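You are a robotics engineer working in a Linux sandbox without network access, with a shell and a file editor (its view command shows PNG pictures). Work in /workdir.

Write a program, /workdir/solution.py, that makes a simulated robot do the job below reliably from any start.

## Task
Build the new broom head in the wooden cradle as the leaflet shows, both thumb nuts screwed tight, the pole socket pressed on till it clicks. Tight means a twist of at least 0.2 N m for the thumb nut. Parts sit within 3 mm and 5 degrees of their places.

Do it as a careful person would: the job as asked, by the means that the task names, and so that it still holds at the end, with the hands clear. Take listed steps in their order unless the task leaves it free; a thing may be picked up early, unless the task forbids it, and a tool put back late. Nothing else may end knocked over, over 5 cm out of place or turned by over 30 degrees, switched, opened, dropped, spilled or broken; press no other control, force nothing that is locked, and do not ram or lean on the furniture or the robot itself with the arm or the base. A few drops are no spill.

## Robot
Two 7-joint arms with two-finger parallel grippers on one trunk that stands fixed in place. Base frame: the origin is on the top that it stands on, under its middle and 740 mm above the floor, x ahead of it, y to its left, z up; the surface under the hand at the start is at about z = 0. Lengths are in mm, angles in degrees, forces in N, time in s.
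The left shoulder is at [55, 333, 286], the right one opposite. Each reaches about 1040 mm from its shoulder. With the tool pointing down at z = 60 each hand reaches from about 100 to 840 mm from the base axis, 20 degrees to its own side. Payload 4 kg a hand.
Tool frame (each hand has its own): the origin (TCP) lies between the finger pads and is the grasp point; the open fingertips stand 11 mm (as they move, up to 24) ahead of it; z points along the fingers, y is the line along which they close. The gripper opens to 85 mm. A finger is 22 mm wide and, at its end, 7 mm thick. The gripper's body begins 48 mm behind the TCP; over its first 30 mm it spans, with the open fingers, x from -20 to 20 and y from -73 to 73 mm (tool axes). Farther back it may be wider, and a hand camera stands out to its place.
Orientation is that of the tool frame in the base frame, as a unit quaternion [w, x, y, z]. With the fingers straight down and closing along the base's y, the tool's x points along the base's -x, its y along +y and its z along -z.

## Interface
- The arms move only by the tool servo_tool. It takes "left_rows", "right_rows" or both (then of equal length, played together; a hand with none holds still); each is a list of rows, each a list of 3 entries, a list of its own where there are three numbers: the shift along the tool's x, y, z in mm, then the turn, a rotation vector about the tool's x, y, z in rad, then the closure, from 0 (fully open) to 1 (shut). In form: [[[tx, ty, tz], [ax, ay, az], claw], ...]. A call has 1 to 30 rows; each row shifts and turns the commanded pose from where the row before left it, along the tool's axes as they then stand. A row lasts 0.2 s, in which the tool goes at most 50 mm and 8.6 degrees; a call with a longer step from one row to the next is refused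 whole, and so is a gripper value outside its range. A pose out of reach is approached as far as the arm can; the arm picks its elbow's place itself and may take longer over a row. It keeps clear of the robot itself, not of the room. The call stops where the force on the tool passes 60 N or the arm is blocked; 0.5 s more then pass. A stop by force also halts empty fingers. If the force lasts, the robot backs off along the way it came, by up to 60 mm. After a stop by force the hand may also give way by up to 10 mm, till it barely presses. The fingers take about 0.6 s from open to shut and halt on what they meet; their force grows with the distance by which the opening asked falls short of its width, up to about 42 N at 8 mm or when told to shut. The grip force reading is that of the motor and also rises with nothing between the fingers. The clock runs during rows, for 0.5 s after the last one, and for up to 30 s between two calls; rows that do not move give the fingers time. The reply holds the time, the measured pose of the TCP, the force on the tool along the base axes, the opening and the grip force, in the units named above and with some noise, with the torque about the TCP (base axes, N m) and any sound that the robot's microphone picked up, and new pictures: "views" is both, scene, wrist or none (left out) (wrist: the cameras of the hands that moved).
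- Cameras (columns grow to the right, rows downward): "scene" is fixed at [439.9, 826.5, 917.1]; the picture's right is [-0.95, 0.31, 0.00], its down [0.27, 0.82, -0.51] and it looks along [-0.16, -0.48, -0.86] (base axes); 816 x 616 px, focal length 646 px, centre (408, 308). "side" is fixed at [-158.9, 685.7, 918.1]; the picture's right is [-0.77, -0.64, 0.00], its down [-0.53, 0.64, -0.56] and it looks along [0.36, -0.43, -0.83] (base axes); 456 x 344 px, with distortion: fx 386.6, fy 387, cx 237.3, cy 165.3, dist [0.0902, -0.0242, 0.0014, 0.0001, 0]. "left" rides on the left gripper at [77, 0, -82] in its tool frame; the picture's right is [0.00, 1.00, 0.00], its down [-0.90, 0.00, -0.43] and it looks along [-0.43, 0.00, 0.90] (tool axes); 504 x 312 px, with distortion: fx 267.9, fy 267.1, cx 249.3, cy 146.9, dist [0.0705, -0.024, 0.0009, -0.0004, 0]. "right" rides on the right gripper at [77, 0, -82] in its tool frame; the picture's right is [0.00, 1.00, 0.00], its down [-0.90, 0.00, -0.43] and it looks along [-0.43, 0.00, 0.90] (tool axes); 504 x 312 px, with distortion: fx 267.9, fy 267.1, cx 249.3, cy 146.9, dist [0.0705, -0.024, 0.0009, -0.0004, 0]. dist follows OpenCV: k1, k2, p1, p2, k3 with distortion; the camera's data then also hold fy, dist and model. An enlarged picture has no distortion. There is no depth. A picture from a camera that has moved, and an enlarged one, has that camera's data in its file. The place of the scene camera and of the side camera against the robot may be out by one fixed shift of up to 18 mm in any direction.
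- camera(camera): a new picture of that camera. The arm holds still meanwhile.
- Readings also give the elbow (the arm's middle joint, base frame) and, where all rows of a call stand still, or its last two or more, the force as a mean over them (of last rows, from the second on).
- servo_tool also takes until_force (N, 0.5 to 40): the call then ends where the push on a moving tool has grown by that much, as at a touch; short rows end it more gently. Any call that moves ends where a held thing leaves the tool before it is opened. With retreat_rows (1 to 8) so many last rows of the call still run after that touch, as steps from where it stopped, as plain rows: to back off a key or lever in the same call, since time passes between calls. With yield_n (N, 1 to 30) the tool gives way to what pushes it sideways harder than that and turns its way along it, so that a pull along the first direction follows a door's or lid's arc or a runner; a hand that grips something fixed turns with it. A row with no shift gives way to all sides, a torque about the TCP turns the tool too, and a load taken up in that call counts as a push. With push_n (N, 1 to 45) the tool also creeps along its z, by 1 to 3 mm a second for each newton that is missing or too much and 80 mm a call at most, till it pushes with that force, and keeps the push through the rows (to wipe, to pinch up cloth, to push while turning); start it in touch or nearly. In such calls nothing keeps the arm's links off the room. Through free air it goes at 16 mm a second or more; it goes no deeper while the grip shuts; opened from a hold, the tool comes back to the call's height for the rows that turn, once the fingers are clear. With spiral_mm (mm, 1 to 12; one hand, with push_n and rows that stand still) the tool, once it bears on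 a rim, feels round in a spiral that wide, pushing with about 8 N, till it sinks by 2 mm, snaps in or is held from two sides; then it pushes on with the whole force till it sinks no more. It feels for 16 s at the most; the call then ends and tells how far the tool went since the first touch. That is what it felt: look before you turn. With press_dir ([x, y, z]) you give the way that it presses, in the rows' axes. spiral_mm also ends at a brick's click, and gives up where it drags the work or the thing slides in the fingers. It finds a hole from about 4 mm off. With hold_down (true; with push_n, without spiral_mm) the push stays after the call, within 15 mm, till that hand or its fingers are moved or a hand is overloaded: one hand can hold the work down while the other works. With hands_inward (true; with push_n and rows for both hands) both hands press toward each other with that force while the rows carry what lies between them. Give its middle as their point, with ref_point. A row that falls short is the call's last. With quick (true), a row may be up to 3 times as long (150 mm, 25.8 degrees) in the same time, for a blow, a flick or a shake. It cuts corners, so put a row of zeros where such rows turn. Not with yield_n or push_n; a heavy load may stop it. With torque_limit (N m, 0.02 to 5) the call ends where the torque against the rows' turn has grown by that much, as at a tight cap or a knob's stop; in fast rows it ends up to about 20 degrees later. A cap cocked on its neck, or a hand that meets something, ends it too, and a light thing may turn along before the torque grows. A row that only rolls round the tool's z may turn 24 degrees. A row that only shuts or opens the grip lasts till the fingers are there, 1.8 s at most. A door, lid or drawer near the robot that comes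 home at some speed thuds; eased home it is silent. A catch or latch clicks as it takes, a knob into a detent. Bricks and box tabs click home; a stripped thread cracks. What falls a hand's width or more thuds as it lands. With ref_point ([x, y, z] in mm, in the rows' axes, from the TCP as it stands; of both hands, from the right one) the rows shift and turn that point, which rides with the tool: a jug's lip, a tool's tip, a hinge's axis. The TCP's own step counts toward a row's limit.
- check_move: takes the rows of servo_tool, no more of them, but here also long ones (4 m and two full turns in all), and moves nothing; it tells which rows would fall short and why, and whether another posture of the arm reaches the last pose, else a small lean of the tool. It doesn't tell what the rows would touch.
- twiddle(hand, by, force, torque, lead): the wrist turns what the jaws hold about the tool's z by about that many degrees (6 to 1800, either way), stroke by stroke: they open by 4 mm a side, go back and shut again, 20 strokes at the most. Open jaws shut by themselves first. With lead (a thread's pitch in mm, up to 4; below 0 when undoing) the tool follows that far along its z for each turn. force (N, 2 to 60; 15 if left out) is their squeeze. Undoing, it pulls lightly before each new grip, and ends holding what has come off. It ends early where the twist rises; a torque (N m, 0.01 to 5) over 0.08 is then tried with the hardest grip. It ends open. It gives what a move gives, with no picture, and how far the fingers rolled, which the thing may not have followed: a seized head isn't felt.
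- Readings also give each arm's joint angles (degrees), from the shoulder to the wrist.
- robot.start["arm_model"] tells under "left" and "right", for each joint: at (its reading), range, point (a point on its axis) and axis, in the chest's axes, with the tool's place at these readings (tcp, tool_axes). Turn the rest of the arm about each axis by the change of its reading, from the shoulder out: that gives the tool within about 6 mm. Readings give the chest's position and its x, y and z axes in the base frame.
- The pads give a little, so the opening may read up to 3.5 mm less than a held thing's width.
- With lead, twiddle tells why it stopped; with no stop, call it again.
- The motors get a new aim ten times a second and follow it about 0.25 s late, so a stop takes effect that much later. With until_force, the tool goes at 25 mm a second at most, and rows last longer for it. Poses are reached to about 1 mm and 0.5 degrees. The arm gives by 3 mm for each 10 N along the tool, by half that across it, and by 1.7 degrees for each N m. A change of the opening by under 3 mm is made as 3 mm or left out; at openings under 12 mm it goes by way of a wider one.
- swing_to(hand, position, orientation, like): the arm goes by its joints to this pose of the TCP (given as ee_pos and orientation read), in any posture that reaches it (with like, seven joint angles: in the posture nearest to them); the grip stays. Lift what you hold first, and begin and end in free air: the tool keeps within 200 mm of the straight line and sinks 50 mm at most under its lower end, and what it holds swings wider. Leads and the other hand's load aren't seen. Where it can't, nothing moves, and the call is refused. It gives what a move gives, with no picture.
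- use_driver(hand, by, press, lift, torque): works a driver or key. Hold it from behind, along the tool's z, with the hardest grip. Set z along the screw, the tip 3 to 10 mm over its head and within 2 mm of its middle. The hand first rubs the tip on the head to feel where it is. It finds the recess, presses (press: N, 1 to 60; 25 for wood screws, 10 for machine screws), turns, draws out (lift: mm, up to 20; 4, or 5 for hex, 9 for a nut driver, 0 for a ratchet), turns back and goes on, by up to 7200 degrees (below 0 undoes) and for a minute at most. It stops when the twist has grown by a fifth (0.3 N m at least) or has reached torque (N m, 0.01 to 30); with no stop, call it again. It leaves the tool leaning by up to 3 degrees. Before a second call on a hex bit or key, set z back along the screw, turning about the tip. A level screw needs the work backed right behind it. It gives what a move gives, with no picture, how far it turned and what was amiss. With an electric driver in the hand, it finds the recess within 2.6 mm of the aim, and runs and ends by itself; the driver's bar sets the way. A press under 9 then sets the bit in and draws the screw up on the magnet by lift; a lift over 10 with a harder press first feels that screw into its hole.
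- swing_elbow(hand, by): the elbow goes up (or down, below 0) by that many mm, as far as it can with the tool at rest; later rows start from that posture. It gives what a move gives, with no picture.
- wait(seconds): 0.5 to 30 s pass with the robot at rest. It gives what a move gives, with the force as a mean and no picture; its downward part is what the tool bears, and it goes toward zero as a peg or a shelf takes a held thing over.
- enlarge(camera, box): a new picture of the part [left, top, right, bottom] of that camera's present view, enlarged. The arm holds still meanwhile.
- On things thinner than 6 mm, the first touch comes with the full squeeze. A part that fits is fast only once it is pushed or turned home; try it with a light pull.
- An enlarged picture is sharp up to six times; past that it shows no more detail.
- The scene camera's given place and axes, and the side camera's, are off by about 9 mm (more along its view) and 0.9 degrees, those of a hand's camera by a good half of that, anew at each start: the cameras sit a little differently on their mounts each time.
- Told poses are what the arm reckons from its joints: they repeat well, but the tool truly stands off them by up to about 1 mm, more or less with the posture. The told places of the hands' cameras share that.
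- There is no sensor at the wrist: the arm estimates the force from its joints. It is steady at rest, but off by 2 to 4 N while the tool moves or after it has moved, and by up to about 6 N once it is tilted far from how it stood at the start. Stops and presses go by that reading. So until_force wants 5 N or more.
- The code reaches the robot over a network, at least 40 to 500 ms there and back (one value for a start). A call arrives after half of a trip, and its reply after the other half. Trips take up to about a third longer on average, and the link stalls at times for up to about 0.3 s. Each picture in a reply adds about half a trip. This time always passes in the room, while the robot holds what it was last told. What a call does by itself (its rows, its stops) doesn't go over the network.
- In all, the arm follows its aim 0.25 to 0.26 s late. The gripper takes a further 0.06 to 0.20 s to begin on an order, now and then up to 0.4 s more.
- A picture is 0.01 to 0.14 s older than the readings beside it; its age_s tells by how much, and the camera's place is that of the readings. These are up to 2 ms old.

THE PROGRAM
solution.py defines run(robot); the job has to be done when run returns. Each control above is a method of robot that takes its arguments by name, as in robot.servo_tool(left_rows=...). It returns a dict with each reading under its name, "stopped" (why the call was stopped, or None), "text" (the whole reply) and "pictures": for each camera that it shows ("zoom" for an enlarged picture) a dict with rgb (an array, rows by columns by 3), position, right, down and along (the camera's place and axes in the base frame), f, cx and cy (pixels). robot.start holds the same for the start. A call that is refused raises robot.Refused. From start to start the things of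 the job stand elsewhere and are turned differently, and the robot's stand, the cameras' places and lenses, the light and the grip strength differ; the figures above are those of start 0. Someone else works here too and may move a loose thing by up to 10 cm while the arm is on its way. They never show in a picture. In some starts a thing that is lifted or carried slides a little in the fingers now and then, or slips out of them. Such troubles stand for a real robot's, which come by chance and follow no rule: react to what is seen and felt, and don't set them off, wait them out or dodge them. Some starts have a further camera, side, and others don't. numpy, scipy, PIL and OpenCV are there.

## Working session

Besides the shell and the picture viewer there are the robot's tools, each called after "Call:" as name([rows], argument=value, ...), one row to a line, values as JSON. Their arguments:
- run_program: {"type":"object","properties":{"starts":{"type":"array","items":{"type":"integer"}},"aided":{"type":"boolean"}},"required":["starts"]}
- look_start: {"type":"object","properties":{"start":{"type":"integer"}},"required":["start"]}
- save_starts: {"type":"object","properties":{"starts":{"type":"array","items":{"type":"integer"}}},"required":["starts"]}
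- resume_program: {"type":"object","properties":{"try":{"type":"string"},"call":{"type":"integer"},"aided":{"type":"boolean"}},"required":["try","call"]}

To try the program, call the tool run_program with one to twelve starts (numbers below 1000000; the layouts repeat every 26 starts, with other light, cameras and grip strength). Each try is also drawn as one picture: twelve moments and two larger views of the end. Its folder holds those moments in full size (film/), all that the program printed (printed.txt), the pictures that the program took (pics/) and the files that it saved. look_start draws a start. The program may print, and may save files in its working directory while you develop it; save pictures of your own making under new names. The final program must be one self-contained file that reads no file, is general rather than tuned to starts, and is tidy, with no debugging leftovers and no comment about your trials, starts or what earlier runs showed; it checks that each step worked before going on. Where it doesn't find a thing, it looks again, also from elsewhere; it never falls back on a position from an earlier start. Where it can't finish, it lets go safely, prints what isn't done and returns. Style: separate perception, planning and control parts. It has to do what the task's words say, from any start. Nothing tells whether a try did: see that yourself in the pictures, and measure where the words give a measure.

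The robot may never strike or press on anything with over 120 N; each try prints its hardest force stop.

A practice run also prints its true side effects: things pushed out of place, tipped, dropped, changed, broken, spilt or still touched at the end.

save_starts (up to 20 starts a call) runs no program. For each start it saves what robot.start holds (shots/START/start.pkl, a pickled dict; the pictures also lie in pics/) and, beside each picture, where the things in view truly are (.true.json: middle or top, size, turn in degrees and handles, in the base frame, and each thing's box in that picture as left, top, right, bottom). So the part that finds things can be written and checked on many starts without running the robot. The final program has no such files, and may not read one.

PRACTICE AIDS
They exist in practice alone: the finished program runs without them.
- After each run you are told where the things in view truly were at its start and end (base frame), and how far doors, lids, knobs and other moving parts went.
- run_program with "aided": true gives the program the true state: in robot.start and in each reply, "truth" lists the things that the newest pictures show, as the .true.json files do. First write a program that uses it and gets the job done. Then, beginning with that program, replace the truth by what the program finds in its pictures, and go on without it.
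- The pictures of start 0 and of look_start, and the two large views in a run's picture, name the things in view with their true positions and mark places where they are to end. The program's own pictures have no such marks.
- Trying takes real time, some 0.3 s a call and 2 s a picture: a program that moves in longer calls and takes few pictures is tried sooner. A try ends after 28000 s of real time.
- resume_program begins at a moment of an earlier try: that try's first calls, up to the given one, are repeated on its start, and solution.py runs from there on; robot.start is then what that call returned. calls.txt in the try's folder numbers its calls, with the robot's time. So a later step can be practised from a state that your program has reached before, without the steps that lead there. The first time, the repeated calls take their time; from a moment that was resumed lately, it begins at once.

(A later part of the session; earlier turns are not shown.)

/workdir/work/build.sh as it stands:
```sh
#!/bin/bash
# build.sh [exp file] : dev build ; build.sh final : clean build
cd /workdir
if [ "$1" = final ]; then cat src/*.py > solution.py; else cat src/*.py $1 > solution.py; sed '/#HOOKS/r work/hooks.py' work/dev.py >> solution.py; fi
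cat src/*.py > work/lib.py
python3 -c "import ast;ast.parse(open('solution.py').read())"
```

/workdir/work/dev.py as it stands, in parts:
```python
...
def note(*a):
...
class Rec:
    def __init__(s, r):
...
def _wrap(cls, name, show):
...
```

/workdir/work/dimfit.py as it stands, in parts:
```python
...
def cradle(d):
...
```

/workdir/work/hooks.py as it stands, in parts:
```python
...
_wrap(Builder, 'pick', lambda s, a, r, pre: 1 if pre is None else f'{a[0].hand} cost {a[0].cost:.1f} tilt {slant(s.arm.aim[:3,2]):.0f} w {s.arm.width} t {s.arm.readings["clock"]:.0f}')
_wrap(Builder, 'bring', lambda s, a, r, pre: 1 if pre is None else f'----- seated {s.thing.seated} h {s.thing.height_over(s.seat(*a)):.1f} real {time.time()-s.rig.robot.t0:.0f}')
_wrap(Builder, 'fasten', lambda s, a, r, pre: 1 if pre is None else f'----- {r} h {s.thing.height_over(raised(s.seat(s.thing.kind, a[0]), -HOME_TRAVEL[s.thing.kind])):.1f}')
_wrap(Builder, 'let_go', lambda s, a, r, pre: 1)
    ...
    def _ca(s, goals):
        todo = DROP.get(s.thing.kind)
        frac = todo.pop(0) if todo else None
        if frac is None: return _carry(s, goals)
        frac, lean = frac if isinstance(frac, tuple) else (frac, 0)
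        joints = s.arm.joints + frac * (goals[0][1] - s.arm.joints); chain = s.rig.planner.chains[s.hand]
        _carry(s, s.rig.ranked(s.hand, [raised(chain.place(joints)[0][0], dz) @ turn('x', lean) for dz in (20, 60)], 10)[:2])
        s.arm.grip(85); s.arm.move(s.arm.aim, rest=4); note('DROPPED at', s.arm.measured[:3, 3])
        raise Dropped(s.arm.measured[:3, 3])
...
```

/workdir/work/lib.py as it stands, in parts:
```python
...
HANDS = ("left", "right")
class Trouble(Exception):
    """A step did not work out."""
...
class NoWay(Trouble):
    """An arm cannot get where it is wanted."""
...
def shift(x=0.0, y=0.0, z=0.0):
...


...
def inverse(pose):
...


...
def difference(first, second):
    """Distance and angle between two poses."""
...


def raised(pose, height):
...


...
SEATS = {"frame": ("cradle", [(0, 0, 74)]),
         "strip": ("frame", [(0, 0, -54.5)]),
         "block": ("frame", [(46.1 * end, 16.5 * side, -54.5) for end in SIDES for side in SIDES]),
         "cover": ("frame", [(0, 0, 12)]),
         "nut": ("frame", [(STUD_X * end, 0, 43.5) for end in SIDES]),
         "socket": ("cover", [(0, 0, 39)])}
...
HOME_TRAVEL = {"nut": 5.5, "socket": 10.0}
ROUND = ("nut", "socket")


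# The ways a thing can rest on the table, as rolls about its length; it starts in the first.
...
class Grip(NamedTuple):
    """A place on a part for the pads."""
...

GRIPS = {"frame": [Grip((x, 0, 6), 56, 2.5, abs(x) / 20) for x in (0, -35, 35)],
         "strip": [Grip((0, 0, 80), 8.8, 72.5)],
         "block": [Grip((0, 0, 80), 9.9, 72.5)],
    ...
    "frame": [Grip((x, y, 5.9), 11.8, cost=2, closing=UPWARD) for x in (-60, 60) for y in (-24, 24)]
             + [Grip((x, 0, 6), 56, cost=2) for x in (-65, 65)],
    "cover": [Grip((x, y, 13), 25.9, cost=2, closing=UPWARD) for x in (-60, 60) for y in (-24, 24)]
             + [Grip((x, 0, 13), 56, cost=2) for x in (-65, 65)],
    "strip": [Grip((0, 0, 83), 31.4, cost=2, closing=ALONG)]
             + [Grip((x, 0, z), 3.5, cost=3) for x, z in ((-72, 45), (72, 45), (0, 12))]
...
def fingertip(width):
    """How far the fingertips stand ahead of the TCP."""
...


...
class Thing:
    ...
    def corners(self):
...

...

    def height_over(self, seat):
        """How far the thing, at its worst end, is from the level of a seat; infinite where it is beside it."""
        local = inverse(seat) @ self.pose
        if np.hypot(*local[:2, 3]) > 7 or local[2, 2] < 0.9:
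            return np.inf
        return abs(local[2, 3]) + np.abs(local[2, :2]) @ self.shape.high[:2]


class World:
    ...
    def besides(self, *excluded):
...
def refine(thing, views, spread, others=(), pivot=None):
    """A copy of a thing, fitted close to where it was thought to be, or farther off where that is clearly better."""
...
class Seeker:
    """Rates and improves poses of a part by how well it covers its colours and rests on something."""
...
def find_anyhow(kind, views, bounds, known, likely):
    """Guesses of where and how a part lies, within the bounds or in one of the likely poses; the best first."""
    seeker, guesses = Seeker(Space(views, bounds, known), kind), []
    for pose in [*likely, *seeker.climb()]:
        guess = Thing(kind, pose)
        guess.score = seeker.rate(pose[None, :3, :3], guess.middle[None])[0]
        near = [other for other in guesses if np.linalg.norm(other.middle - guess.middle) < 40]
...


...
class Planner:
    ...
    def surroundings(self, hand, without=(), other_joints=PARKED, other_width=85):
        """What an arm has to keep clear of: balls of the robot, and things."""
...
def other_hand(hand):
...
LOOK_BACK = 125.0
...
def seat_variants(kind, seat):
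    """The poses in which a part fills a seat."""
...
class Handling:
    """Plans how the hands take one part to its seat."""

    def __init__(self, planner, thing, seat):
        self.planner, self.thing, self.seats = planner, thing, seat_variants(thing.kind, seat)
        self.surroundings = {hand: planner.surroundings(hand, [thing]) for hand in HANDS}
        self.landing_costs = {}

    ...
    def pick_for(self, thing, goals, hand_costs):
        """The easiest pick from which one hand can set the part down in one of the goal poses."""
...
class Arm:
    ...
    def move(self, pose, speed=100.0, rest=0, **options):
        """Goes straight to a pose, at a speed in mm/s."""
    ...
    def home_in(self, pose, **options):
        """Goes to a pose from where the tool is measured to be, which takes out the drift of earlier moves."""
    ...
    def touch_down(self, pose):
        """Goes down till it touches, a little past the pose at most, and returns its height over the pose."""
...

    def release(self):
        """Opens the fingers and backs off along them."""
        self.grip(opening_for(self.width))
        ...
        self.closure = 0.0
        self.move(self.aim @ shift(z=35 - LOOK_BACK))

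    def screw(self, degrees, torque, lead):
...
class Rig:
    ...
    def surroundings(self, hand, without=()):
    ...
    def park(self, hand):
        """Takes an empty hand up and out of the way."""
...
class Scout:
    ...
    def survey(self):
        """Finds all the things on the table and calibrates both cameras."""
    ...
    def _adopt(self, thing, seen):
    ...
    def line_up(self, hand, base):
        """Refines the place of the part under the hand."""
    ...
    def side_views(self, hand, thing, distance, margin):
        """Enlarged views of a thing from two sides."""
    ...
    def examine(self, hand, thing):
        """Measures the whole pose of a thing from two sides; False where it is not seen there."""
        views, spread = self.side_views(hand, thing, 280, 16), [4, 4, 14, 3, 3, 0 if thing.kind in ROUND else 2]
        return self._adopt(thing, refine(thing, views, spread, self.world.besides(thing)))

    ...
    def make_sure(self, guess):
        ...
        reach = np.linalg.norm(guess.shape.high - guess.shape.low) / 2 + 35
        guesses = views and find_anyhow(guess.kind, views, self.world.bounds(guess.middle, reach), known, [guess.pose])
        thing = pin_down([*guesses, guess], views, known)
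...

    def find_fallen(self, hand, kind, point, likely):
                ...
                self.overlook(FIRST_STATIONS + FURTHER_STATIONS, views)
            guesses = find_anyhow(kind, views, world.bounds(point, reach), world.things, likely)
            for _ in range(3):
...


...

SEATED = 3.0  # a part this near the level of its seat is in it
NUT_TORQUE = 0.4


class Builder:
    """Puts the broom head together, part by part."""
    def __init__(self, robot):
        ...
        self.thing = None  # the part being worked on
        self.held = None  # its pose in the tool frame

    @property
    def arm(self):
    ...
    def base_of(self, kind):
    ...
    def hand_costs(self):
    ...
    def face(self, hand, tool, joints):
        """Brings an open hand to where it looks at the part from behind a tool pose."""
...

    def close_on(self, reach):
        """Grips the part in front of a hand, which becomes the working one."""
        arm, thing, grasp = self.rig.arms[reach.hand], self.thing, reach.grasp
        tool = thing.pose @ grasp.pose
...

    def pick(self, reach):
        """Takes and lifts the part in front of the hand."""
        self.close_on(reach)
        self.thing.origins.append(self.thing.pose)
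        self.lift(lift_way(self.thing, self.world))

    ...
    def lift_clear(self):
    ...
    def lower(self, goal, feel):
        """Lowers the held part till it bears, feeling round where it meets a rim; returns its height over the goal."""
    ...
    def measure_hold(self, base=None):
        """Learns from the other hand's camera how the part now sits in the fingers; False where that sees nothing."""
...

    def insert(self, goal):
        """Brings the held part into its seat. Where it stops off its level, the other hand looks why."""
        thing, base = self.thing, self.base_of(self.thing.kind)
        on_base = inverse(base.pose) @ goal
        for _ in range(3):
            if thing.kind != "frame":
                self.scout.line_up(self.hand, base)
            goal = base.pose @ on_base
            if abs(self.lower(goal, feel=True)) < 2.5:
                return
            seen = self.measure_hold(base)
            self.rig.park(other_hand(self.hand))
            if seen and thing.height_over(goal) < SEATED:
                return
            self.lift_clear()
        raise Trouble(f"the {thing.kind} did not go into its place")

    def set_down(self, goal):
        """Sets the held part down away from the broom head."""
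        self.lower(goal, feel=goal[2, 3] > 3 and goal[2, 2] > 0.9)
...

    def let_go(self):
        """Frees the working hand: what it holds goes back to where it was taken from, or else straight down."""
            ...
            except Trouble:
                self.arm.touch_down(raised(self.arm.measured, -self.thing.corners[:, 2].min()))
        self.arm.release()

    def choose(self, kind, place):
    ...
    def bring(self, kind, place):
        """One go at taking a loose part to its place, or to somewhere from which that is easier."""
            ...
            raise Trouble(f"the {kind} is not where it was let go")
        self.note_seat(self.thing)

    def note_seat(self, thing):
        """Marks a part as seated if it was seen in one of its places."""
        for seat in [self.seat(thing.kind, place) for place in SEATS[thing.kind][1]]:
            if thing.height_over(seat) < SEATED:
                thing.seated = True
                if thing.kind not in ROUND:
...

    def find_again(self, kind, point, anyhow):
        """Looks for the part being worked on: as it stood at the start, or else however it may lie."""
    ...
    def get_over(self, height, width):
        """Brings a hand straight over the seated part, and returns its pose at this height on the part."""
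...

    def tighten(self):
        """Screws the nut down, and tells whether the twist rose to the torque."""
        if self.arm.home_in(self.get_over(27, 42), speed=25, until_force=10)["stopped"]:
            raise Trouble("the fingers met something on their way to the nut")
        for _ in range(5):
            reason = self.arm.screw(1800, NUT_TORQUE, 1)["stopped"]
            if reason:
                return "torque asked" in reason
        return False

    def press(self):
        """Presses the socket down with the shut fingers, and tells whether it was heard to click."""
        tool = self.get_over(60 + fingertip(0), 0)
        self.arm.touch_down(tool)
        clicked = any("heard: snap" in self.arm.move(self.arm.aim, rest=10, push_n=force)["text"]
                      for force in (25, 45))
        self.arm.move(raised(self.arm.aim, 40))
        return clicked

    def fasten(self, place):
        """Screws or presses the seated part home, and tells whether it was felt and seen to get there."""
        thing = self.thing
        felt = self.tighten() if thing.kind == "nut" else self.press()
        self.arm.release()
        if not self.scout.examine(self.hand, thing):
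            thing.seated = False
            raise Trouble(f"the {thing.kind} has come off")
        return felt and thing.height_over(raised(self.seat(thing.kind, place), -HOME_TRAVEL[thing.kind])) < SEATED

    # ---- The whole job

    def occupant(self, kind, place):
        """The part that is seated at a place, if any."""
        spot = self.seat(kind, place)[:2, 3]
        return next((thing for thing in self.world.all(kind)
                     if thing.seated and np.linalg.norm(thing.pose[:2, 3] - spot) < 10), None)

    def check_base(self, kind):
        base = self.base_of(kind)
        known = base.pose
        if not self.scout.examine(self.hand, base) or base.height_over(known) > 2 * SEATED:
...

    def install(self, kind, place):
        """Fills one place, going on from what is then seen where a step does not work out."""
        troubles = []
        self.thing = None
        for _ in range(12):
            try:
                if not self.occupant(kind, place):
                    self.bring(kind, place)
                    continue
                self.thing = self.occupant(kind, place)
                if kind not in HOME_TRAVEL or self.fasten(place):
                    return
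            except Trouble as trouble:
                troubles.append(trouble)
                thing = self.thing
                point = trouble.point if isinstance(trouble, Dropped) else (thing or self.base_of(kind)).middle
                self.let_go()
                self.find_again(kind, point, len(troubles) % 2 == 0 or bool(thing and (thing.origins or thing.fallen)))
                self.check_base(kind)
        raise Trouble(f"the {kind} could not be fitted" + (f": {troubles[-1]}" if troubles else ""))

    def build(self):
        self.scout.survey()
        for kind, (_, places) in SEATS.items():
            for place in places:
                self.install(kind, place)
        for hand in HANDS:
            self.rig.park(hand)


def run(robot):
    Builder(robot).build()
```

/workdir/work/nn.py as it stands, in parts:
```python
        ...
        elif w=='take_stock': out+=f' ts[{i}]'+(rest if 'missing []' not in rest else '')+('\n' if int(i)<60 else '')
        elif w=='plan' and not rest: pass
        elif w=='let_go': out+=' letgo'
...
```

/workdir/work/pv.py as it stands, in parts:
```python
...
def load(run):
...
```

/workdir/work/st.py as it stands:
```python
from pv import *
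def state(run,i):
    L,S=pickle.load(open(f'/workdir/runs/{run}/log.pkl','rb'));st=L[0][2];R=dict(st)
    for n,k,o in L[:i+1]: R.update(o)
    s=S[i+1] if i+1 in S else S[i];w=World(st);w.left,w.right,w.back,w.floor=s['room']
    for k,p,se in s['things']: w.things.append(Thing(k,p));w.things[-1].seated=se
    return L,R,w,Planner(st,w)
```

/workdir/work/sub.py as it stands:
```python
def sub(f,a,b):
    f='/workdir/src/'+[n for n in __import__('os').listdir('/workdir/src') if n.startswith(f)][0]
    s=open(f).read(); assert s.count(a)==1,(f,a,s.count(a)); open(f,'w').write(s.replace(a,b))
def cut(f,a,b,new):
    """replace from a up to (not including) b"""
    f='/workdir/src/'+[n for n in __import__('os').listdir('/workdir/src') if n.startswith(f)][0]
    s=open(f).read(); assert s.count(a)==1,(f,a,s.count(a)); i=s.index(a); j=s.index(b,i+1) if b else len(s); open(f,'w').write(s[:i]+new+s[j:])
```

```bash
cd /workdir/work; cat > a.py <<'E'
from sub import *
sub('10','''    def height_over(self, seat):
        """How far the thing, at its worst end, is from the level of a seat; infinite where it is beside it."""
        local = inverse(seat) @ self.pose
        if np.hypot(*local[:2, 3]) > 7 or local[2, 2] < 0.9:
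            return np.inf
        return abs(local[2, 3]) + np.abs(local[2, :2]) @ self.shape.high[:2]
''','''    def off_level(self, seat, travel=0.0):
        """How far the thing, at its worst end, is over a seat or under its travel; infinite where it is beside it."""
        local = inverse(seat) @ self.pose
        if np.hypot(*local[:2, 3]) > 7 or local[2, 2] < 0.9:
            return np.inf
        return max(local[2, 3], -travel - local[2, 3], 0) + np.abs(local[2, :2]) @ self.shape.high[:2]

    def sits_in(self, seat):
        return self.off_level(seat, HOME_TRAVEL.get(self.kind, 0.0)) < SEATED
''')
sub('10','''ROUND = ("nut", "socket")

''','''SEATED = 3.0  # a part this near the level of its seat is in it
ROUND = ("nut", "socket")
''')
sub('60','''SEATED = 3.0  # a part this near the level of its seat is in it
NUT_TORQUE = 0.4
''','''NUT_TORQUE = 0.4
ATTEMPTS = 12
''')
sub('10','''for x in (0, -35, 35)],
         "strip"''','''for x in (0, -35, 35, -62, 62)],
         "strip"''')
sub('10','''
             + [Grip((x, 0, 6), 56, cost=2) for x in (-65, 65)],''',',')
sub('10','''
             + [Grip((x, 0, 13), 56, cost=2) for x in (-65, 65)],''',',')
sub('10','''for x in (0, -35, 35)],
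         "nut"''','''for x in (0, -35, 35, -62, 62)],
         "nut"''')
sub('35','''    def __init__(self, planner, thing, seat):
        self.planner, self.thing, self.seats = planner, thing, seat_variants(thing.kind, seat)
        self.surroundings = {hand: planner.surroundings(hand, [thing]) for hand in HANDS}''','''    def __init__(self, planner, thing, seat, riders=()):
        self.planner, self.thing, self.seats = planner, thing, seat_variants(thing.kind, seat)
        self.surroundings = {hand: planner.surroundings(hand, [thing, *riders]) for hand in HANDS}''')
sub('50','''        views, spread = self.side_views(hand, thing, 280, 16), [4, 4, 14, 3, 3, 0 if thing.kind in ROUND else 2]
        return self._adopt(thing, refine(thing, views, spread, self.world.besides(thing)))''','''        views, pivot = self.side_views(hand, thing, 280, 16), thing.pose @ shift(*thing.shape.middle)
        spread = [4, 4, 14, 5, 5, 0] if thing.kind in ROUND else [4, 4, 14, 7, 3, 2]
        return self._adopt(thing, refine(thing, views, spread, self.world.besides(thing), pivot))''')
cut('60','    def insert(self','    def set_down','''    def insert(self, goal):
        """Brings the held part into its seat. Where it stops off its level, the other hand looks why."""
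        thing, base = self.thing, self.base_of(self.thing.kind)
        on_base, press_fit = inverse(base.pose) @ goal, thing.kind == "socket"
        for _ in range(3):
            if thing.kind != "frame":
                self.scout.line_up(self.hand, base)
            goal = base.pose @ on_base
            height = self.lower(goal, feel=True)
            if height < 2.5 and (press_fit or height > -2.5):
                return
            seen = self.measure_hold(base)
            self.rig.park(other_hand(self.hand))
            if thing.sits_in(goal) if seen else press_fit:
                return
            self.lift_clear()
        raise Trouble(f"the {thing.kind} did not go into its place")

''')
sub('60','''        self.note_seat(self.thing)

    def note_seat''','''        self.note_seat(self.thing)
        if not self.thing.seated:
            raise Trouble(f"the {kind} does not sit in its place")

    def note_seat''')
sub('60','''            if thing.height_over(seat) < SEATED:
                thing.seated = True''','''            if thing.sits_in(seat):
                thing.seated = True''')
cut('60','    def tighten','    # ---- The whole job','''    def tighten(self):
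        """Screws the nut down till the twist rises to the torque."""
        if self.arm.home_in(self.get_over(27, 42), speed=25, until_force=10)["stopped"]:
            raise Trouble("the fingers met something on their way to the nut")
        for _ in range(5):
            reason = self.arm.screw(1800, NUT_TORQUE, 1)["stopped"]
            if reason:
                break
        if "torque asked" not in (reason or ""):
            raise Trouble("the nut did not get tight")

    def press(self):
        """Presses the socket down with the shut fingers, harder and harder till it clicks."""
        arm = self.arm.touch_down(self.get_over(60 + fingertip(0), 0))
        arm = self.arm
        if not any("heard: snap" in arm.move(arm.aim, rest=10, push_n=force)["text"] for force in (25, 45)):
            arm.move(raised(arm.aim, -3), speed=5, rest=3)
        arm.move(raised(arm.measured, 40))

    def fasten(self, place):
        """Screws or presses the seated part home, and looks whether it got there."""
        thing = self.thing
        (self.tighten if thing.kind == "nut" else self.press)()
        self.arm.release()
        home = raised(self.seat(thing.kind, place), -HOME_TRAVEL[thing.kind])
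        if not self.scout.examine(self.hand, thing) or thing.off_level(home) > SEATED:
            raise Trouble(f"the {thing.kind} was not seen to be home")

    # ---- Putting things right

    def reseat(self, frame, seat, riders):
        """Lifts the head a little and sets it into the cradle."""
        handling = Handling(self.rig.planner, frame, seat, riders)
        goal = min(handling.seats, key=lambda variant: difference(variant, frame.pose)[1])
        reach = handling.pick_for(frame, [goal], self.hand_costs())
        if not reach.hand:
            raise NoWay("no hand can get at the head")
        self.hand = reach.hand
        self.face(reach.hand, frame.pose @ reach.grasp.pose, reach.joints)
        try:
            self.close_on(frame, reach)
            self.arm.move(raised(self.arm.aim, 10), speed=25)
            self.arm.move(raised(goal @ inverse(self.held), 14), speed=25)
            self.arm.touch_down(goal @ inverse(self.held))
        finally:
            self.arm.release()
        return goal

    def check_head(self):
        """Looks whether what has been built lies level in the cradle, and sets it back where it has ridden up."""
        parts = [thing for thing in self.world.things if thing.seated]
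        if not parts:
            return
        frame, seat = self.base_of("strip"), self.seat("frame", SEATS["frame"][1][0])
        top = next((part for part in parts if part.kind == "cover"), frame)
        places = [inverse(frame.pose) @ part.pose for part in parts]

        def put_head(pose):
            for part, place in zip(parts, places):
                part.pose = pose @ place

        for _ in range(3):
            known = frame.pose
            if not self.scout.examine(self.hand, top):
                raise Trouble("the head is no longer in the cradle")
            put_head(top.pose @ inverse(places[parts.index(top)]))
            try:
                if frame.sits_in(seat):
                    return
                known = self.reseat(frame, seat, [part for part in parts if part.kind not in ROUND])
            finally:
                put_head(known)
        raise Trouble("the head does not lie level in the cradle")

    def recover(self, kind, trouble, anyhow):
        """After a trouble: frees the hands, checks the head and finds the part again."""
        thing = self.thing
        point = trouble.point if isinstance(trouble, Dropped) else (thing or self.base_of(kind)).middle
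        self.let_go()
        self.check_head()
        if thing and thing.seated:
            thing.seated = False
            if self.scout.examine(self.hand, thing):
                self.note_seat(thing)
        if not (thing and thing.seated):
            self.find_again(kind, point, anyhow or bool(thing and (thing.origins or thing.fallen)))

''')
sub('60','''        arm = self.arm.touch_down(self.get_over(60 + fingertip(0), 0))
        arm = self.arm
''','''        tool = self.get_over(60 + fingertip(0), 0)
        arm = self.arm
        arm.touch_down(tool)
''')
sub('60','''        if self.arm.home_in(self.get_over(27, 42), speed=25, until_force=10)["stopped"]:''','''        tool = self.get_over(27, 42)
        if self.arm.home_in(tool, speed=25, until_force=10)["stopped"]:''')
cut('60','    def check_base',None,'''    def install(self, kind, place):
        """Fills one place, going on from what is then seen where a step does not work out."""
        self.thing, trouble, troubles = None, None, 0
        for _ in range(ATTEMPTS):
            try:
                if trouble:
                    self.recover(kind, trouble, anyhow=troubles % 2 == 0)
                trouble = None
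                if not self.occupant(kind, place):
                    self.bring(kind, place)
                if self.occupant(kind, place):
                    self.thing = self.occupant(kind, place)
                    if kind in HOME_TRAVEL:
                        self.fasten(place)
                    return
            except Trouble as error:
                trouble, troubles = error, troubles + 1
        raise trouble or Trouble(f"the {kind} could not be brought to its place")

    def build(self):
        self.scout.survey()
        while self.to_do:
            self.install(*self.to_do[0])
            self.to_do.pop(0)
        self.check_head()

    def stand_back(self):
        """Lets go of anything that is held and takes both hands away, as far as that can be done safely."""
        steps = [self.let_go] if self.arm.closure else []
        for step in steps + [functools.partial(self.rig.park, hand) for hand in (self.hand, other_hand(self.hand))]:
            try:
                step()
            except Trouble as trouble:
                print(f"While standing back: {trouble}.")


def run(robot):
    builder = Builder(robot)
    try:
        builder.build()
        print("The broom head is built.")
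    except Trouble as trouble:
        left = ", ".join(kind for kind, _ in builder.to_do) or "the last check of the head"
        print(f"Stopped because {trouble}. Not done: {left}.")
    builder.stand_back()
''')
sub('60','''        self.held = None  # its pose in the tool frame
''','''        self.held = None  # its pose in the tool frame
        self.to_do = [(kind, place) for kind, (_, places) in SEATS.items() for place in places]
''')
sub('60','''    def close_on(self, reach):
        """Grips the part in front of a hand, which becomes the working one."""
        arm, thing, grasp = self.rig.arms[reach.hand], self.thing, reach.grasp''','''    def close_on(self, thing, reach):
        """Grips the part in front of a hand, which becomes the working one."""
        arm, grasp = self.rig.arms[reach.hand], reach.grasp''')
sub('60','''        self.close_on(reach)
        self.thing.origins''','''        self.close_on(self.thing, reach)
        self.thing.origins''')
sub('60','''            self.close_on(reach)''','''            self.close_on(thing, reach)''')
s=open('hooks.py').read()
s=s.replace("{s.thing.height_over(s.seat(*a)):.1f}","{s.thing.off_level(s.seat(*a)):.1f}").replace("s.thing.height_over(raised","s.thing.off_level(raised")
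s+='''_wrap(Builder, 'reseat', lambda s, a, r, pre: 1 if pre is None else 'done')
_wrap(Builder, 'recover', lambda s, a, r, pre: 1 if pre is None else '')
'''
open('hooks.py','w').write(s)
s=open('nn.py').read()
s=s.replace("w=='plan' and","w in('plan','recover') and")
open('nn.py','w').write(s)
E
python3 a.py; grep -n height_over ../src/*; sed -n '/def move/,/def home_in/p' ../src/40*
```

```text
    def move(self, pose, speed=100.0, rest=0, **options):
        """Goes straight to a pose, at a speed in mm/s."""
        distance, angle = difference(self.aim, pose)
        count = int(max(1, np.ceil(distance / (speed * 0.2)), np.ceil(angle / 6)))
        step = step_of(inverse(self.aim) @ pose) / count
        spin = Rotation.from_rotvec(step[3:])
        rows = [[(spin ** -i).apply(step[:3]).tolist(), step[3:].tolist(), self.closure] for i in range(count)]
        rows += [[[0, 0, 0], [0, 0, 0], self.closure]] * rest
        for first in range(0, len(rows), 30):
            reply = self._call("servo_tool", **{self.hand + "_rows": rows[first:first + 30]}, **options)
            if reply["stopped"]:
                return reply
        self.aim = self.measured if "push_n" in options else pose
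        return reply

    def home_in(self, pose, **options):
```

```bash
cd /workdir/work; cat > a.py <<'E'
from sub import *
sub('40','''    def release(self):
        """Opens the fingers and backs off along them."""''','''    def release(self, back=LOOK_BACK):
        """Opens the fingers and backs off along them."""''')
sub('40','shift(z=35 - LOOK_BACK)','shift(z=35 - back)')
sub('60','''-self.thing.corners[:, 2].min()))
        self.arm.release()''','''-self.thing.corners[:, 2].min()))
        if self.arm.closure:
            self.arm.release(70)''')
sub('60','''        steps = [self.let_go] if self.arm.closure else []
        for step in steps + [functools.partial(self.rig.park, hand) for hand in (self.hand, other_hand(self.hand))]:
''','''        for step in (self.let_go, lambda: self.rig.park(self.hand), lambda: self.rig.park(other_hand(self.hand))):
''')
sub('60','''    except Trouble as trouble:
        left =''','''    except Exception as trouble:
        left =''')
sub('25','''    seeker, guesses = Seeker(''','''    if not views:
        return []
    seeker, guesses = Seeker(''')
sub('50','guesses = views and find_anyhow(','guesses = find_anyhow(')
s=open('hooks.py').read()
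s=s.replace("frac = todo.pop(0) if todo else None","frac = todo.pop(0) if todo and not s.thing.fallen else None")
s+='''_build = Builder.build
def _bu(s):
    try: _build(s)
    except Exception:
        import traceback; note('EXC', traceback.format_exc()[-900:]); raise
Builder.build = _bu
'''
open('hooks.py','w').write(s)
E
python3 a.py; cat > exp0.py <<'E'
SKIP_NUTS = 1
MAX_TROUBLES = 12
DROP = dict(frame=[(0.4, 30)], strip=[0.5], block=[0.25, None, 0.75], cover=[(0.4, 35)], nut=[0.5, (0.4, 20)], socket=[0.5])
E
./build.sh work/exp0.py
```

```text
(no output)
```

Call:
run_program(starts=[9], aided=true)

```text
start 9: the program crashed; ended at 1437 s after 885 calls; force stops 0; side effects: head tuft3 is still touched; picture: runs/019_start9/film.png
truly, at the start (base frame, mm): slotted frame middle [423.0, 103.0, 25.0], turned 84.0 degrees; bristle block middle [156.0, 536.0, 50.0], turned -95.0 degrees; bristle block middle [212.0, 531.0, 50.0], turned -95.0 degrees; bristle block middle [148.0, 436.0, 50.0], turned -95.0 degrees; bristle block middle [204.0, 431.0, 50.0], turned -95.0 degrees; squeegee strip middle [396.0, 519.0, 50.0], turned -126.0 degrees; head cover middle [124.0, 24.0, 23.0], turned -73.0 degrees; thumb nut middle [181.0, 248.0, 8.0], turned 64.0 degrees; thumb nut middle [377.0, -87.0, 8.0], turned -65.0 degrees; pole socket middle [234.0, 118.0, 15.0], turned 75.0 degrees; strip holder middle [395.0, 519.0, 15.0], turned -126.0 degrees; leaflet middle [624.0, 210.0, 133.0], turned -90.0 degrees; bristle holder middle [180.0, 484.0, 18.0], turned -95.0 degrees
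truly, at the end (base frame, mm): slotted frame middle [300.0, 210.0, 99.0], turned -90.0 degrees; bristle block middle [317.0, 257.0, 64.0], turned -90.0 degrees; bristle block middle [283.0, 256.0, 64.0], turned -90.0 degrees; bristle block middle [148.0, 436.0, 50.0], turned -95.0 degrees; bristle block middle [472.0, 49.0, 47.0], turned 92.0 degrees; squeegee strip middle [300.0, 210.0, 64.0], turned -89.0 degrees; head cover middle [124.0, 24.0, 23.0], turned -73.0 degrees; thumb nut middle [181.0, 248.0, 8.0], turned 64.0 degrees; thumb nut middle [377.0, -87.0, 8.0], turned -65.0 degrees; pole socket middle [234.0, 118.0, 15.0], turned 75.0 degrees; leaflet middle [624.0, 210.0, 133.0], turned -90.0 degrees; refill carton middle [660.0, -230.0, 60.0], turned -96.0 degrees
too many troubles
```

```bash
cd /workdir; python3 work/nn.py 019_start9 | cut -c1-3800 | head -40
```

```text
== 019_start9
 ts[15]
 ts[45]
 in.75e0.6 in.76e0.5 pick[55]l0 {[57]    151s/182 servo l [377.2, 148.4, 205.9] w 84.8 j7 7.8 F[-0.5, 0.7, -3.2] M[0.15, -0.46, 0.06]   heard: thud} {[58] DROPPED at [377.2 148.4 205.8]} [58]bring TROUBLE the part slipped out of the fingers letgo {[72] make_sure [350.9 152.6  24.3] -> 0.74 [351.1 152.3  24.3] TRUE-EST [-0.1 -0.3 -1.3] tilt 130/130} {[72] find_fallen frame True} {[72] plan other hand left 15.6 w11.8 4s} in.74e1.3 in.67e1.3 pick[83]l42 wa.81e1.2 {[103] hand_over right w 55.9 t 252} td0.7 ex.87e0.3 True h 0.0 r360
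 in.68e0.6 in.78e0.6 pick[129]l0 {[131]    301s/391 servo l [390.3, 338.3, 259.9] w 85.3 j7 19.3 F[-2.3, -0.2, -1.2] M[0.01, -0.28, 0.11]   heard: thud} {[132] DROPPED at [390.3 338.3 259.9]} letgo ex.79e0.4 {[154] make_sure [366.9 250.  139. ] -> None} {[163] make_sure [313.7 298.7 122.4] -> None} {[172] make_sure [335.8 281.7  76.7] -> None} {[210] make_sure [326.3 276.9 106.4] -> None} {[219] make_sure [391.5 265.8  89.4] -> None} {[228] make_sure [357.7 313.6  89.7] -> 0.82 [373.9 313.   58.3] TRUE-EST [ 0.1 -1.  -0.3] tilt 78/78} {[228] find_fallen strip True} {[228] plan other hand left 18.1 w31.4 3s} in.85e0.7 in.85e0.3 pick[240]l34 wa.69e0.8 {[258] hand_over right w 3.9 t 526} wa.84e0.8 {[281] hand_over left w 8.8 t 580} li.77e0.9 td1.1 ex.85e0.2 True h 0.0 r840
 in.79e0.4 in.81e0.6 pick[308]l0 {[310]    622s/867 servo l [262.5, 472.2, 281.1] w 84.8 j7 -51.2 F[-0.9, 1.2, -0.6] M[-0.05, 0.06, 0.11]   heard: thud} {[311] DROPPED at [262.5 472.2 281.1]} letgo ex.80e0.8 {[333] make_sure [262.5 472.9  44.3] -> 0.75 [262.3 472.7  43.5] TRUE-EST [ 0.7 -0.7  0.5] tilt 0/1} {[333] find_fallen block True} {[333] plan seat left 0.7 w9.9 0s} in.79e0.7 in.79e0.5 pick[345]l1 li.81e0.5 td0.1 ex.85e0.8 True h 0.0 r971
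 in.75e0.3 in.72e0.6 pick[373]l15 li.75e1.1 td0.5 ex.75e0.7 True h 0.0 r1032
 in.76e1.1 in.69e1.0 pick[402]l15 {[404]    759s/1062 servo l [299.0, 257.0, 290.1] w 85.3 j7 20.4 F[-1.1, 0.3, -1.4] M[-0.15, -0.07, 0.34]   heard: thud, thud} {[405] DROPPED at [299.  257.  290.1]} letgo ex.80e0.8 {[423] make_sure [466.   44.3  28.3] -> 0.65 [469.7  48.9   6.1] TRUE-EST [-0.7 -0.9 -0.1] tilt 87/87} {[423] find_fallen block True} {[423] plan other hand left 2.2 w67.4 2s} in.66e0.6 in.62e0.5 pick[435]l0 {[435]    REFUSED swing_to {'position': array([400. , 149.6, 330.5]), 'like': array([ -4.1,   8.1,   0. , 108.2, -43.4,  73.1, -69.1])} it found no way there; nothing moved} {[435]    REFUSED swing_to {'position': array([400. , 149.6, 330.5]), 'like': array([ -4.1,   8.1,   0. , 108.2, -43.4,  73.1, -69.1])} it found no way there; nothing moved} {[435]    REFUSED swing_to {'position': array([400. , 149.6, 330.5]), 'like': array([ -4.1,   8.1,   0. , 108.2, -43.4,  73.1, -69.1])} it found no way there; nothing moved} {[435]    REFUSED swing_to {'position': array([400. , 149.6, 330.5]), 'like': array([ -4.1,   8.1,   0. , 108.2, -43.4,  73.1, -69.1])} it found no way there; nothing moved} {[435]    REFUSED swing_to {'position': array([400. , 149.6, 330.5]), 'like': array([ -4.1,   8.1,   0. , 108.2, -43.4,  73.1, -69.1])} it found no way there; nothing moved} {[435]    REFUSED swing_to {'position': array([400. , 149.6, 330.5]), 'like': array([ -4.1,   8.1,   0. , 108.2, -43.4,  73.1, -69.1])} it found no way there; nothing moved} {[435]    REFUSED swing_to {'position': array([400. , 149.6, 330.5]), 'like': array([ -4.1,   8.1,   0. , 108.2, -43.4,  73.1, -69.1])} it found no way there; nothing moved} {[435]    REFUSED swing_to {'position': array([400. , 149.6, 330.5]), 'like': array([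 -4.1,   8.1,   0. , 108.2, -43.4,  73.1, -69.1])} it found no way there; nothing moved} {[435]    REFUSED swing_to {'position': array([400. , 149.6, 330.5]), 'like': array([ -4.1,   8.1,   0. , 108.2, -43.4,  73.1, -69.1])} it found no way there; nothing moved} {[435]    REFUSED swing_to {'position': array([400. , 149.6, 330.5]), 'like': array([ -4.1,   8.1,   0. , 108.2, -43.4,  73.1, -69.1])} it found no way there; nothing moved} {[435]    REFUSED swing_to {'position': array([400. , 149.6, 330.5]), 'like': array([ -4.1,   8.1,   0. , 108.2, -43.4,  73.1, -69.1])} it found no way there; nothing moved} {[435]    REFUSED swing_to {'position': array([400. , 149.6, 330.5]), 'like': array([ -4.1,   8.1,   0. , 108.2, -43.4,  73.1, -69.1])} it found no way there; nothing moved} [435]hand_over TROUBLE no way was found for the left arm td-0.2 letgo ex.76e0.6 {[466] make_sure [470.   49.4   5.9] -> 0.65 [469.9  49.5   6.5] TRUE-EST [ 0.1 -1.5 -0.5] tilt 87/87} {[466] find_fallen block True} {[466] plan other hand left 2.2 w67.4 2s} in.66e0.8 in.60e0.6 pick[478]l0 {[478]    REFUSED swing_to {'position': array([400. , 149.3, 330.1]), 'like': array([ -4. ,   8.1,   0. , 108.3, -43.4,  73. , -69.2])} it found no way there; nothing moved} {[478]    REFUSED swing_to {'position': array([400. , 149.3, 330.1]), 'like': array([ -4. ,   8.1,   0. , 108.3, -43.4,  73. , -69.2])} it found no way there; nothing moved} {[478]    REFUSED swing_to {'position': array([400. , 149.3, 330.1]), 'like': array([ -4. ,   8.1,   0. , 108.3, -43.4,  73. , -69.2])} it found no way there; nothing moved} {[478]    REFUSED swing_to {'position': array([400. , 149.3, 330.1]), 'like': array([ -4. ,   8.1,   0. , 108.3, -43.4,  73. , -69.2])} it found no way there; nothing moved} {[478]    REFUSED swing_to {'position':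 array([400. , 149.3, 330.1]), 'like': array([ -4. ,   8.1,   0. , 108.3, -43.4,  73. , -69.2])} it found no way there; nothing moved} {[478]    REFUSED swing_to {'position': array([400. , 149.3, 330.1]), 'like': array([ -4. ,   8.1,   0. , 108.3, -43.4,  73. , -69
```

View /workdir/runs/019_start9/film.png

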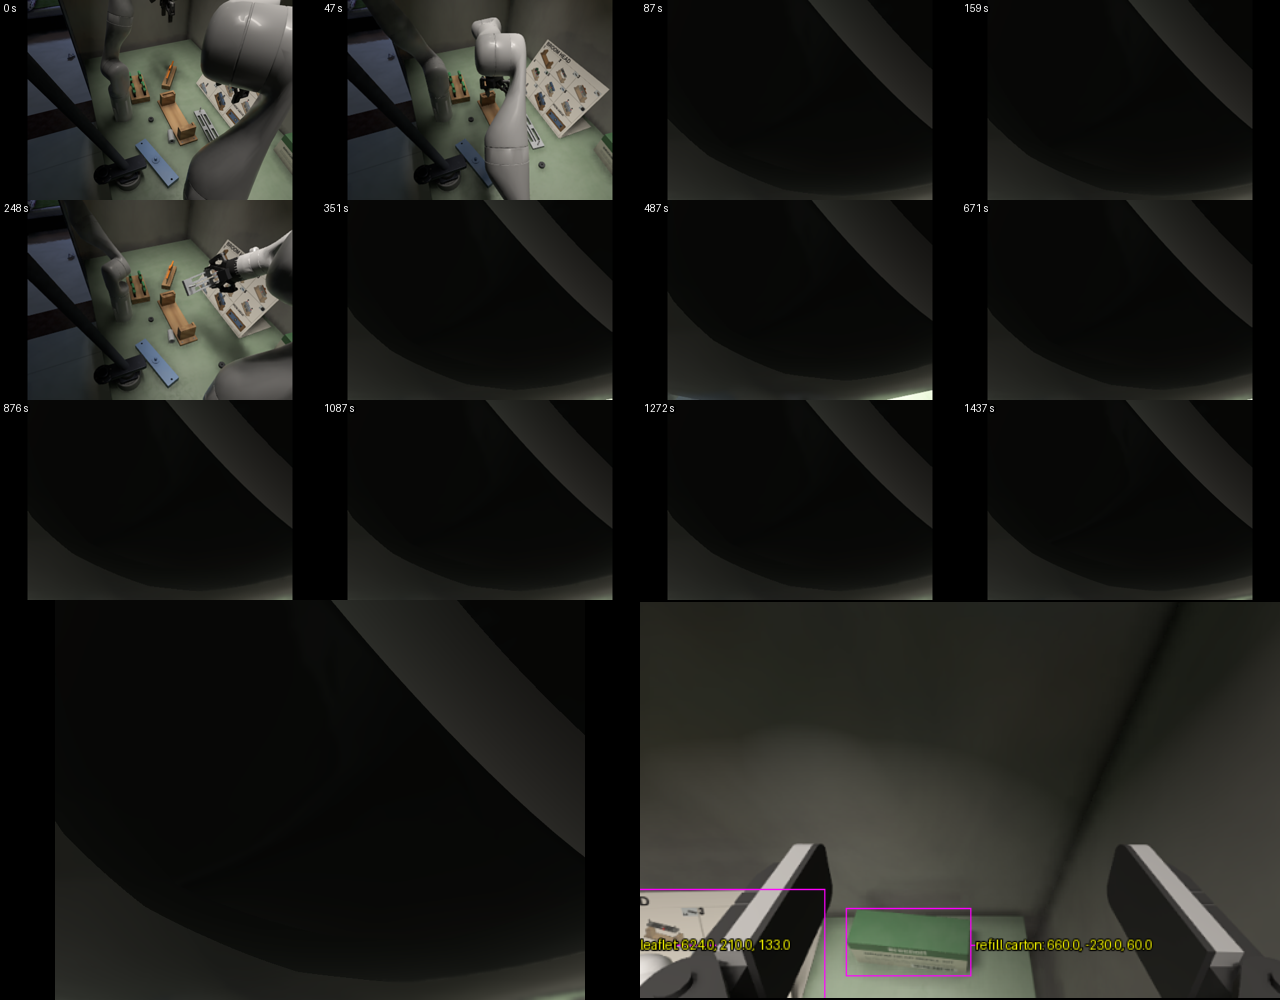

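```bash
cd /workdir/work; cat > a.py <<'E'
from st import *
L,R,w,pl=state('019_start9',435)
j=np.array(R['left_joint angles']);g=np.array([ -4.1,   8.1,   0. , 108.2, -43.4,  73.1, -69.1])
print(j,R['right_joint angles'],R['left_ee_pos'],pl.chains['left'].limits.T)
T=pl.chains['left'].place(np.linspace(j,g,11))[0];print(T[:,:3,3].round().T)
import re
for f in glob.glob('/workdir/runs/01[2-9]*/notes.txt'):
    seen=set()
    run=f.split('/')[3]
    for l in open(f):
        m=re.match(r"\[(\d+)\] +REFUSED swing_to .*position': array\((.*?)\).*like': array\((.*?)\)",l)
        if m and m[1] not in seen and not (run.startswith('019') and int(m[1])>440):
            seen.add(m[1])
            try: L,R,w,pl=state(run,int(m[1]))
            except Exception: continue
            g=np.array(eval(m[3]));p=eval(m[2])
            h=min(HANDS,key=lambda h:np.linalg.norm(pl.chains[h].place(g)[0][0,:3,3]-p));j=np.array(R[h+'_joint angles'])
            T=pl.chains[h].place(np.linspace(j,g,11))[0][:,:3,3]
            print(run,m[1],h,j,g,T[0].round(),T[-1].round(),'bulge',np.linalg.norm(T-np.linspace(T[0],T[-1],11),axis=1).max().round(),'sink',(min(T[0,2],T[-1,2])-T[:,2].min()).round())
E
python3 a.py
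```

```text
[ 17.   46.4 -27.9  92.1  27.2  48.2 123.9] [-0.1, -25.0, -0.3, 74.9, 0.3, 60.1, -0.5] [480.4, 48.2, 61.8] [[-175. -126. -175.    2. -175. -117. -175.]
 [ 175.  126.  175.  145.  175.  117.  175.]]
[[481. 472. 460. 447. 434. 421. 411. 403. 399. 398. 400.]
 [ 48.  81. 107. 128. 142. 151. 156. 156. 154. 152. 149.]
 [ 62.  83. 105. 128. 152. 176. 202. 230. 261. 294. 331.]]
019_start9 435 left [ 17.   46.4 -27.9  92.1  27.2  48.2 123.9] [ -4.1   8.1   0.  108.2 -43.4  73.1 -69.1] [481.  48.  62.] [400. 149. 331.] bulge 60.0 sink 0.0
```

```bash
cd /workdir/work; cat > a.py <<'E'
from st import *
D=[];off=[]
for f in sorted(glob.glob('/workdir/runs/01[2-9]*/log.pkl')):
    try: L,S=pickle.load(open(f,'rb'))
    except Exception: continue
    R=dict(L[0][2])
    for i,(n,k,o) in enumerate(L):
        if n=='swing_to':
            h=k['hand'];j=np.array(R[h+'_joint angles']);g=np.array(k['like']);e=np.array(o[h+'_joint angles'])
            D.append((np.abs(g-j).max().round(),int(np.abs(g-j).argmax()),np.abs(e-g).max().round(),round(o['clock']-R['clock'],1)))
        R.update(o)
D=sorted(set(D))[::-1];print(len(D));print([tuple(map(float,d)) for d in D[:25]]);print(sorted([tuple(map(float,d)) for d in D],key=lambda d:-d[2])[:15])
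E
python3 a.py
```

```text
973
[(240.0, 6.0, 4.0, 13.2), (231.0, 6.0, 1.0, 17.5), (231.0, 6.0, 0.0, 16.5), (230.0, 6.0, 0.0, 13.3), (230.0, 6.0, 0.0, 12.5), (220.0, 6.0, 0.0, 11.8), (201.0, 6.0, 2.0, 11.6), (186.0, 6.0, 1.0, 11.2), (179.0, 6.0, 1.0, 10.9), (167.0, 6.0, 1.0, 9.5), (167.0, 6.0, 1.0, 9.4), (166.0, 6.0, 1.0, 9.3), (164.0, 6.0, 1.0, 9.3), (164.0, 6.0, 1.0, 9.2), (164.0, 6.0, 0.0, 9.0), (162.0, 6.0, 1.0, 9.8), (160.0, 6.0, 1.0, 9.7), (158.0, 6.0, 2.0, 9.0), (156.0, 6.0, 2.0, 9.0), (154.0, 6.0, 2.0, 9.0), (143.0, 0.0, 2.0, 7.0), (142.0, 6.0, 1.0, 8.0), (141.0, 6.0, 1.0, 7.8), (140.0, 6.0, 1.0, 8.8), (140.0, 6.0, 1.0, 7.8)]
[(66.0, 1.0, 35.0, 3.8), (53.0, 0.0, 32.0, 3.4), (50.0, 6.0, 24.0, 4.2), (49.0, 0.0, 24.0, 3.8), (71.0, 0.0, 22.0, 8.5), (75.0, 0.0, 21.0, 4.5), (75.0, 0.0, 18.0, 4.4), (40.0, 6.0, 17.0, 3.0), (37.0, 0.0, 16.0, 2.7), (41.0, 0.0, 15.0, 2.5), (37.0, 6.0, 15.0, 2.6), (59.0, 6.0, 14.0, 4.0), (58.0, 6.0, 14.0, 3.7), (23.0, 0.0, 14.0, 4.5), (102.0, 0.0, 13.0, 5.4)]
```

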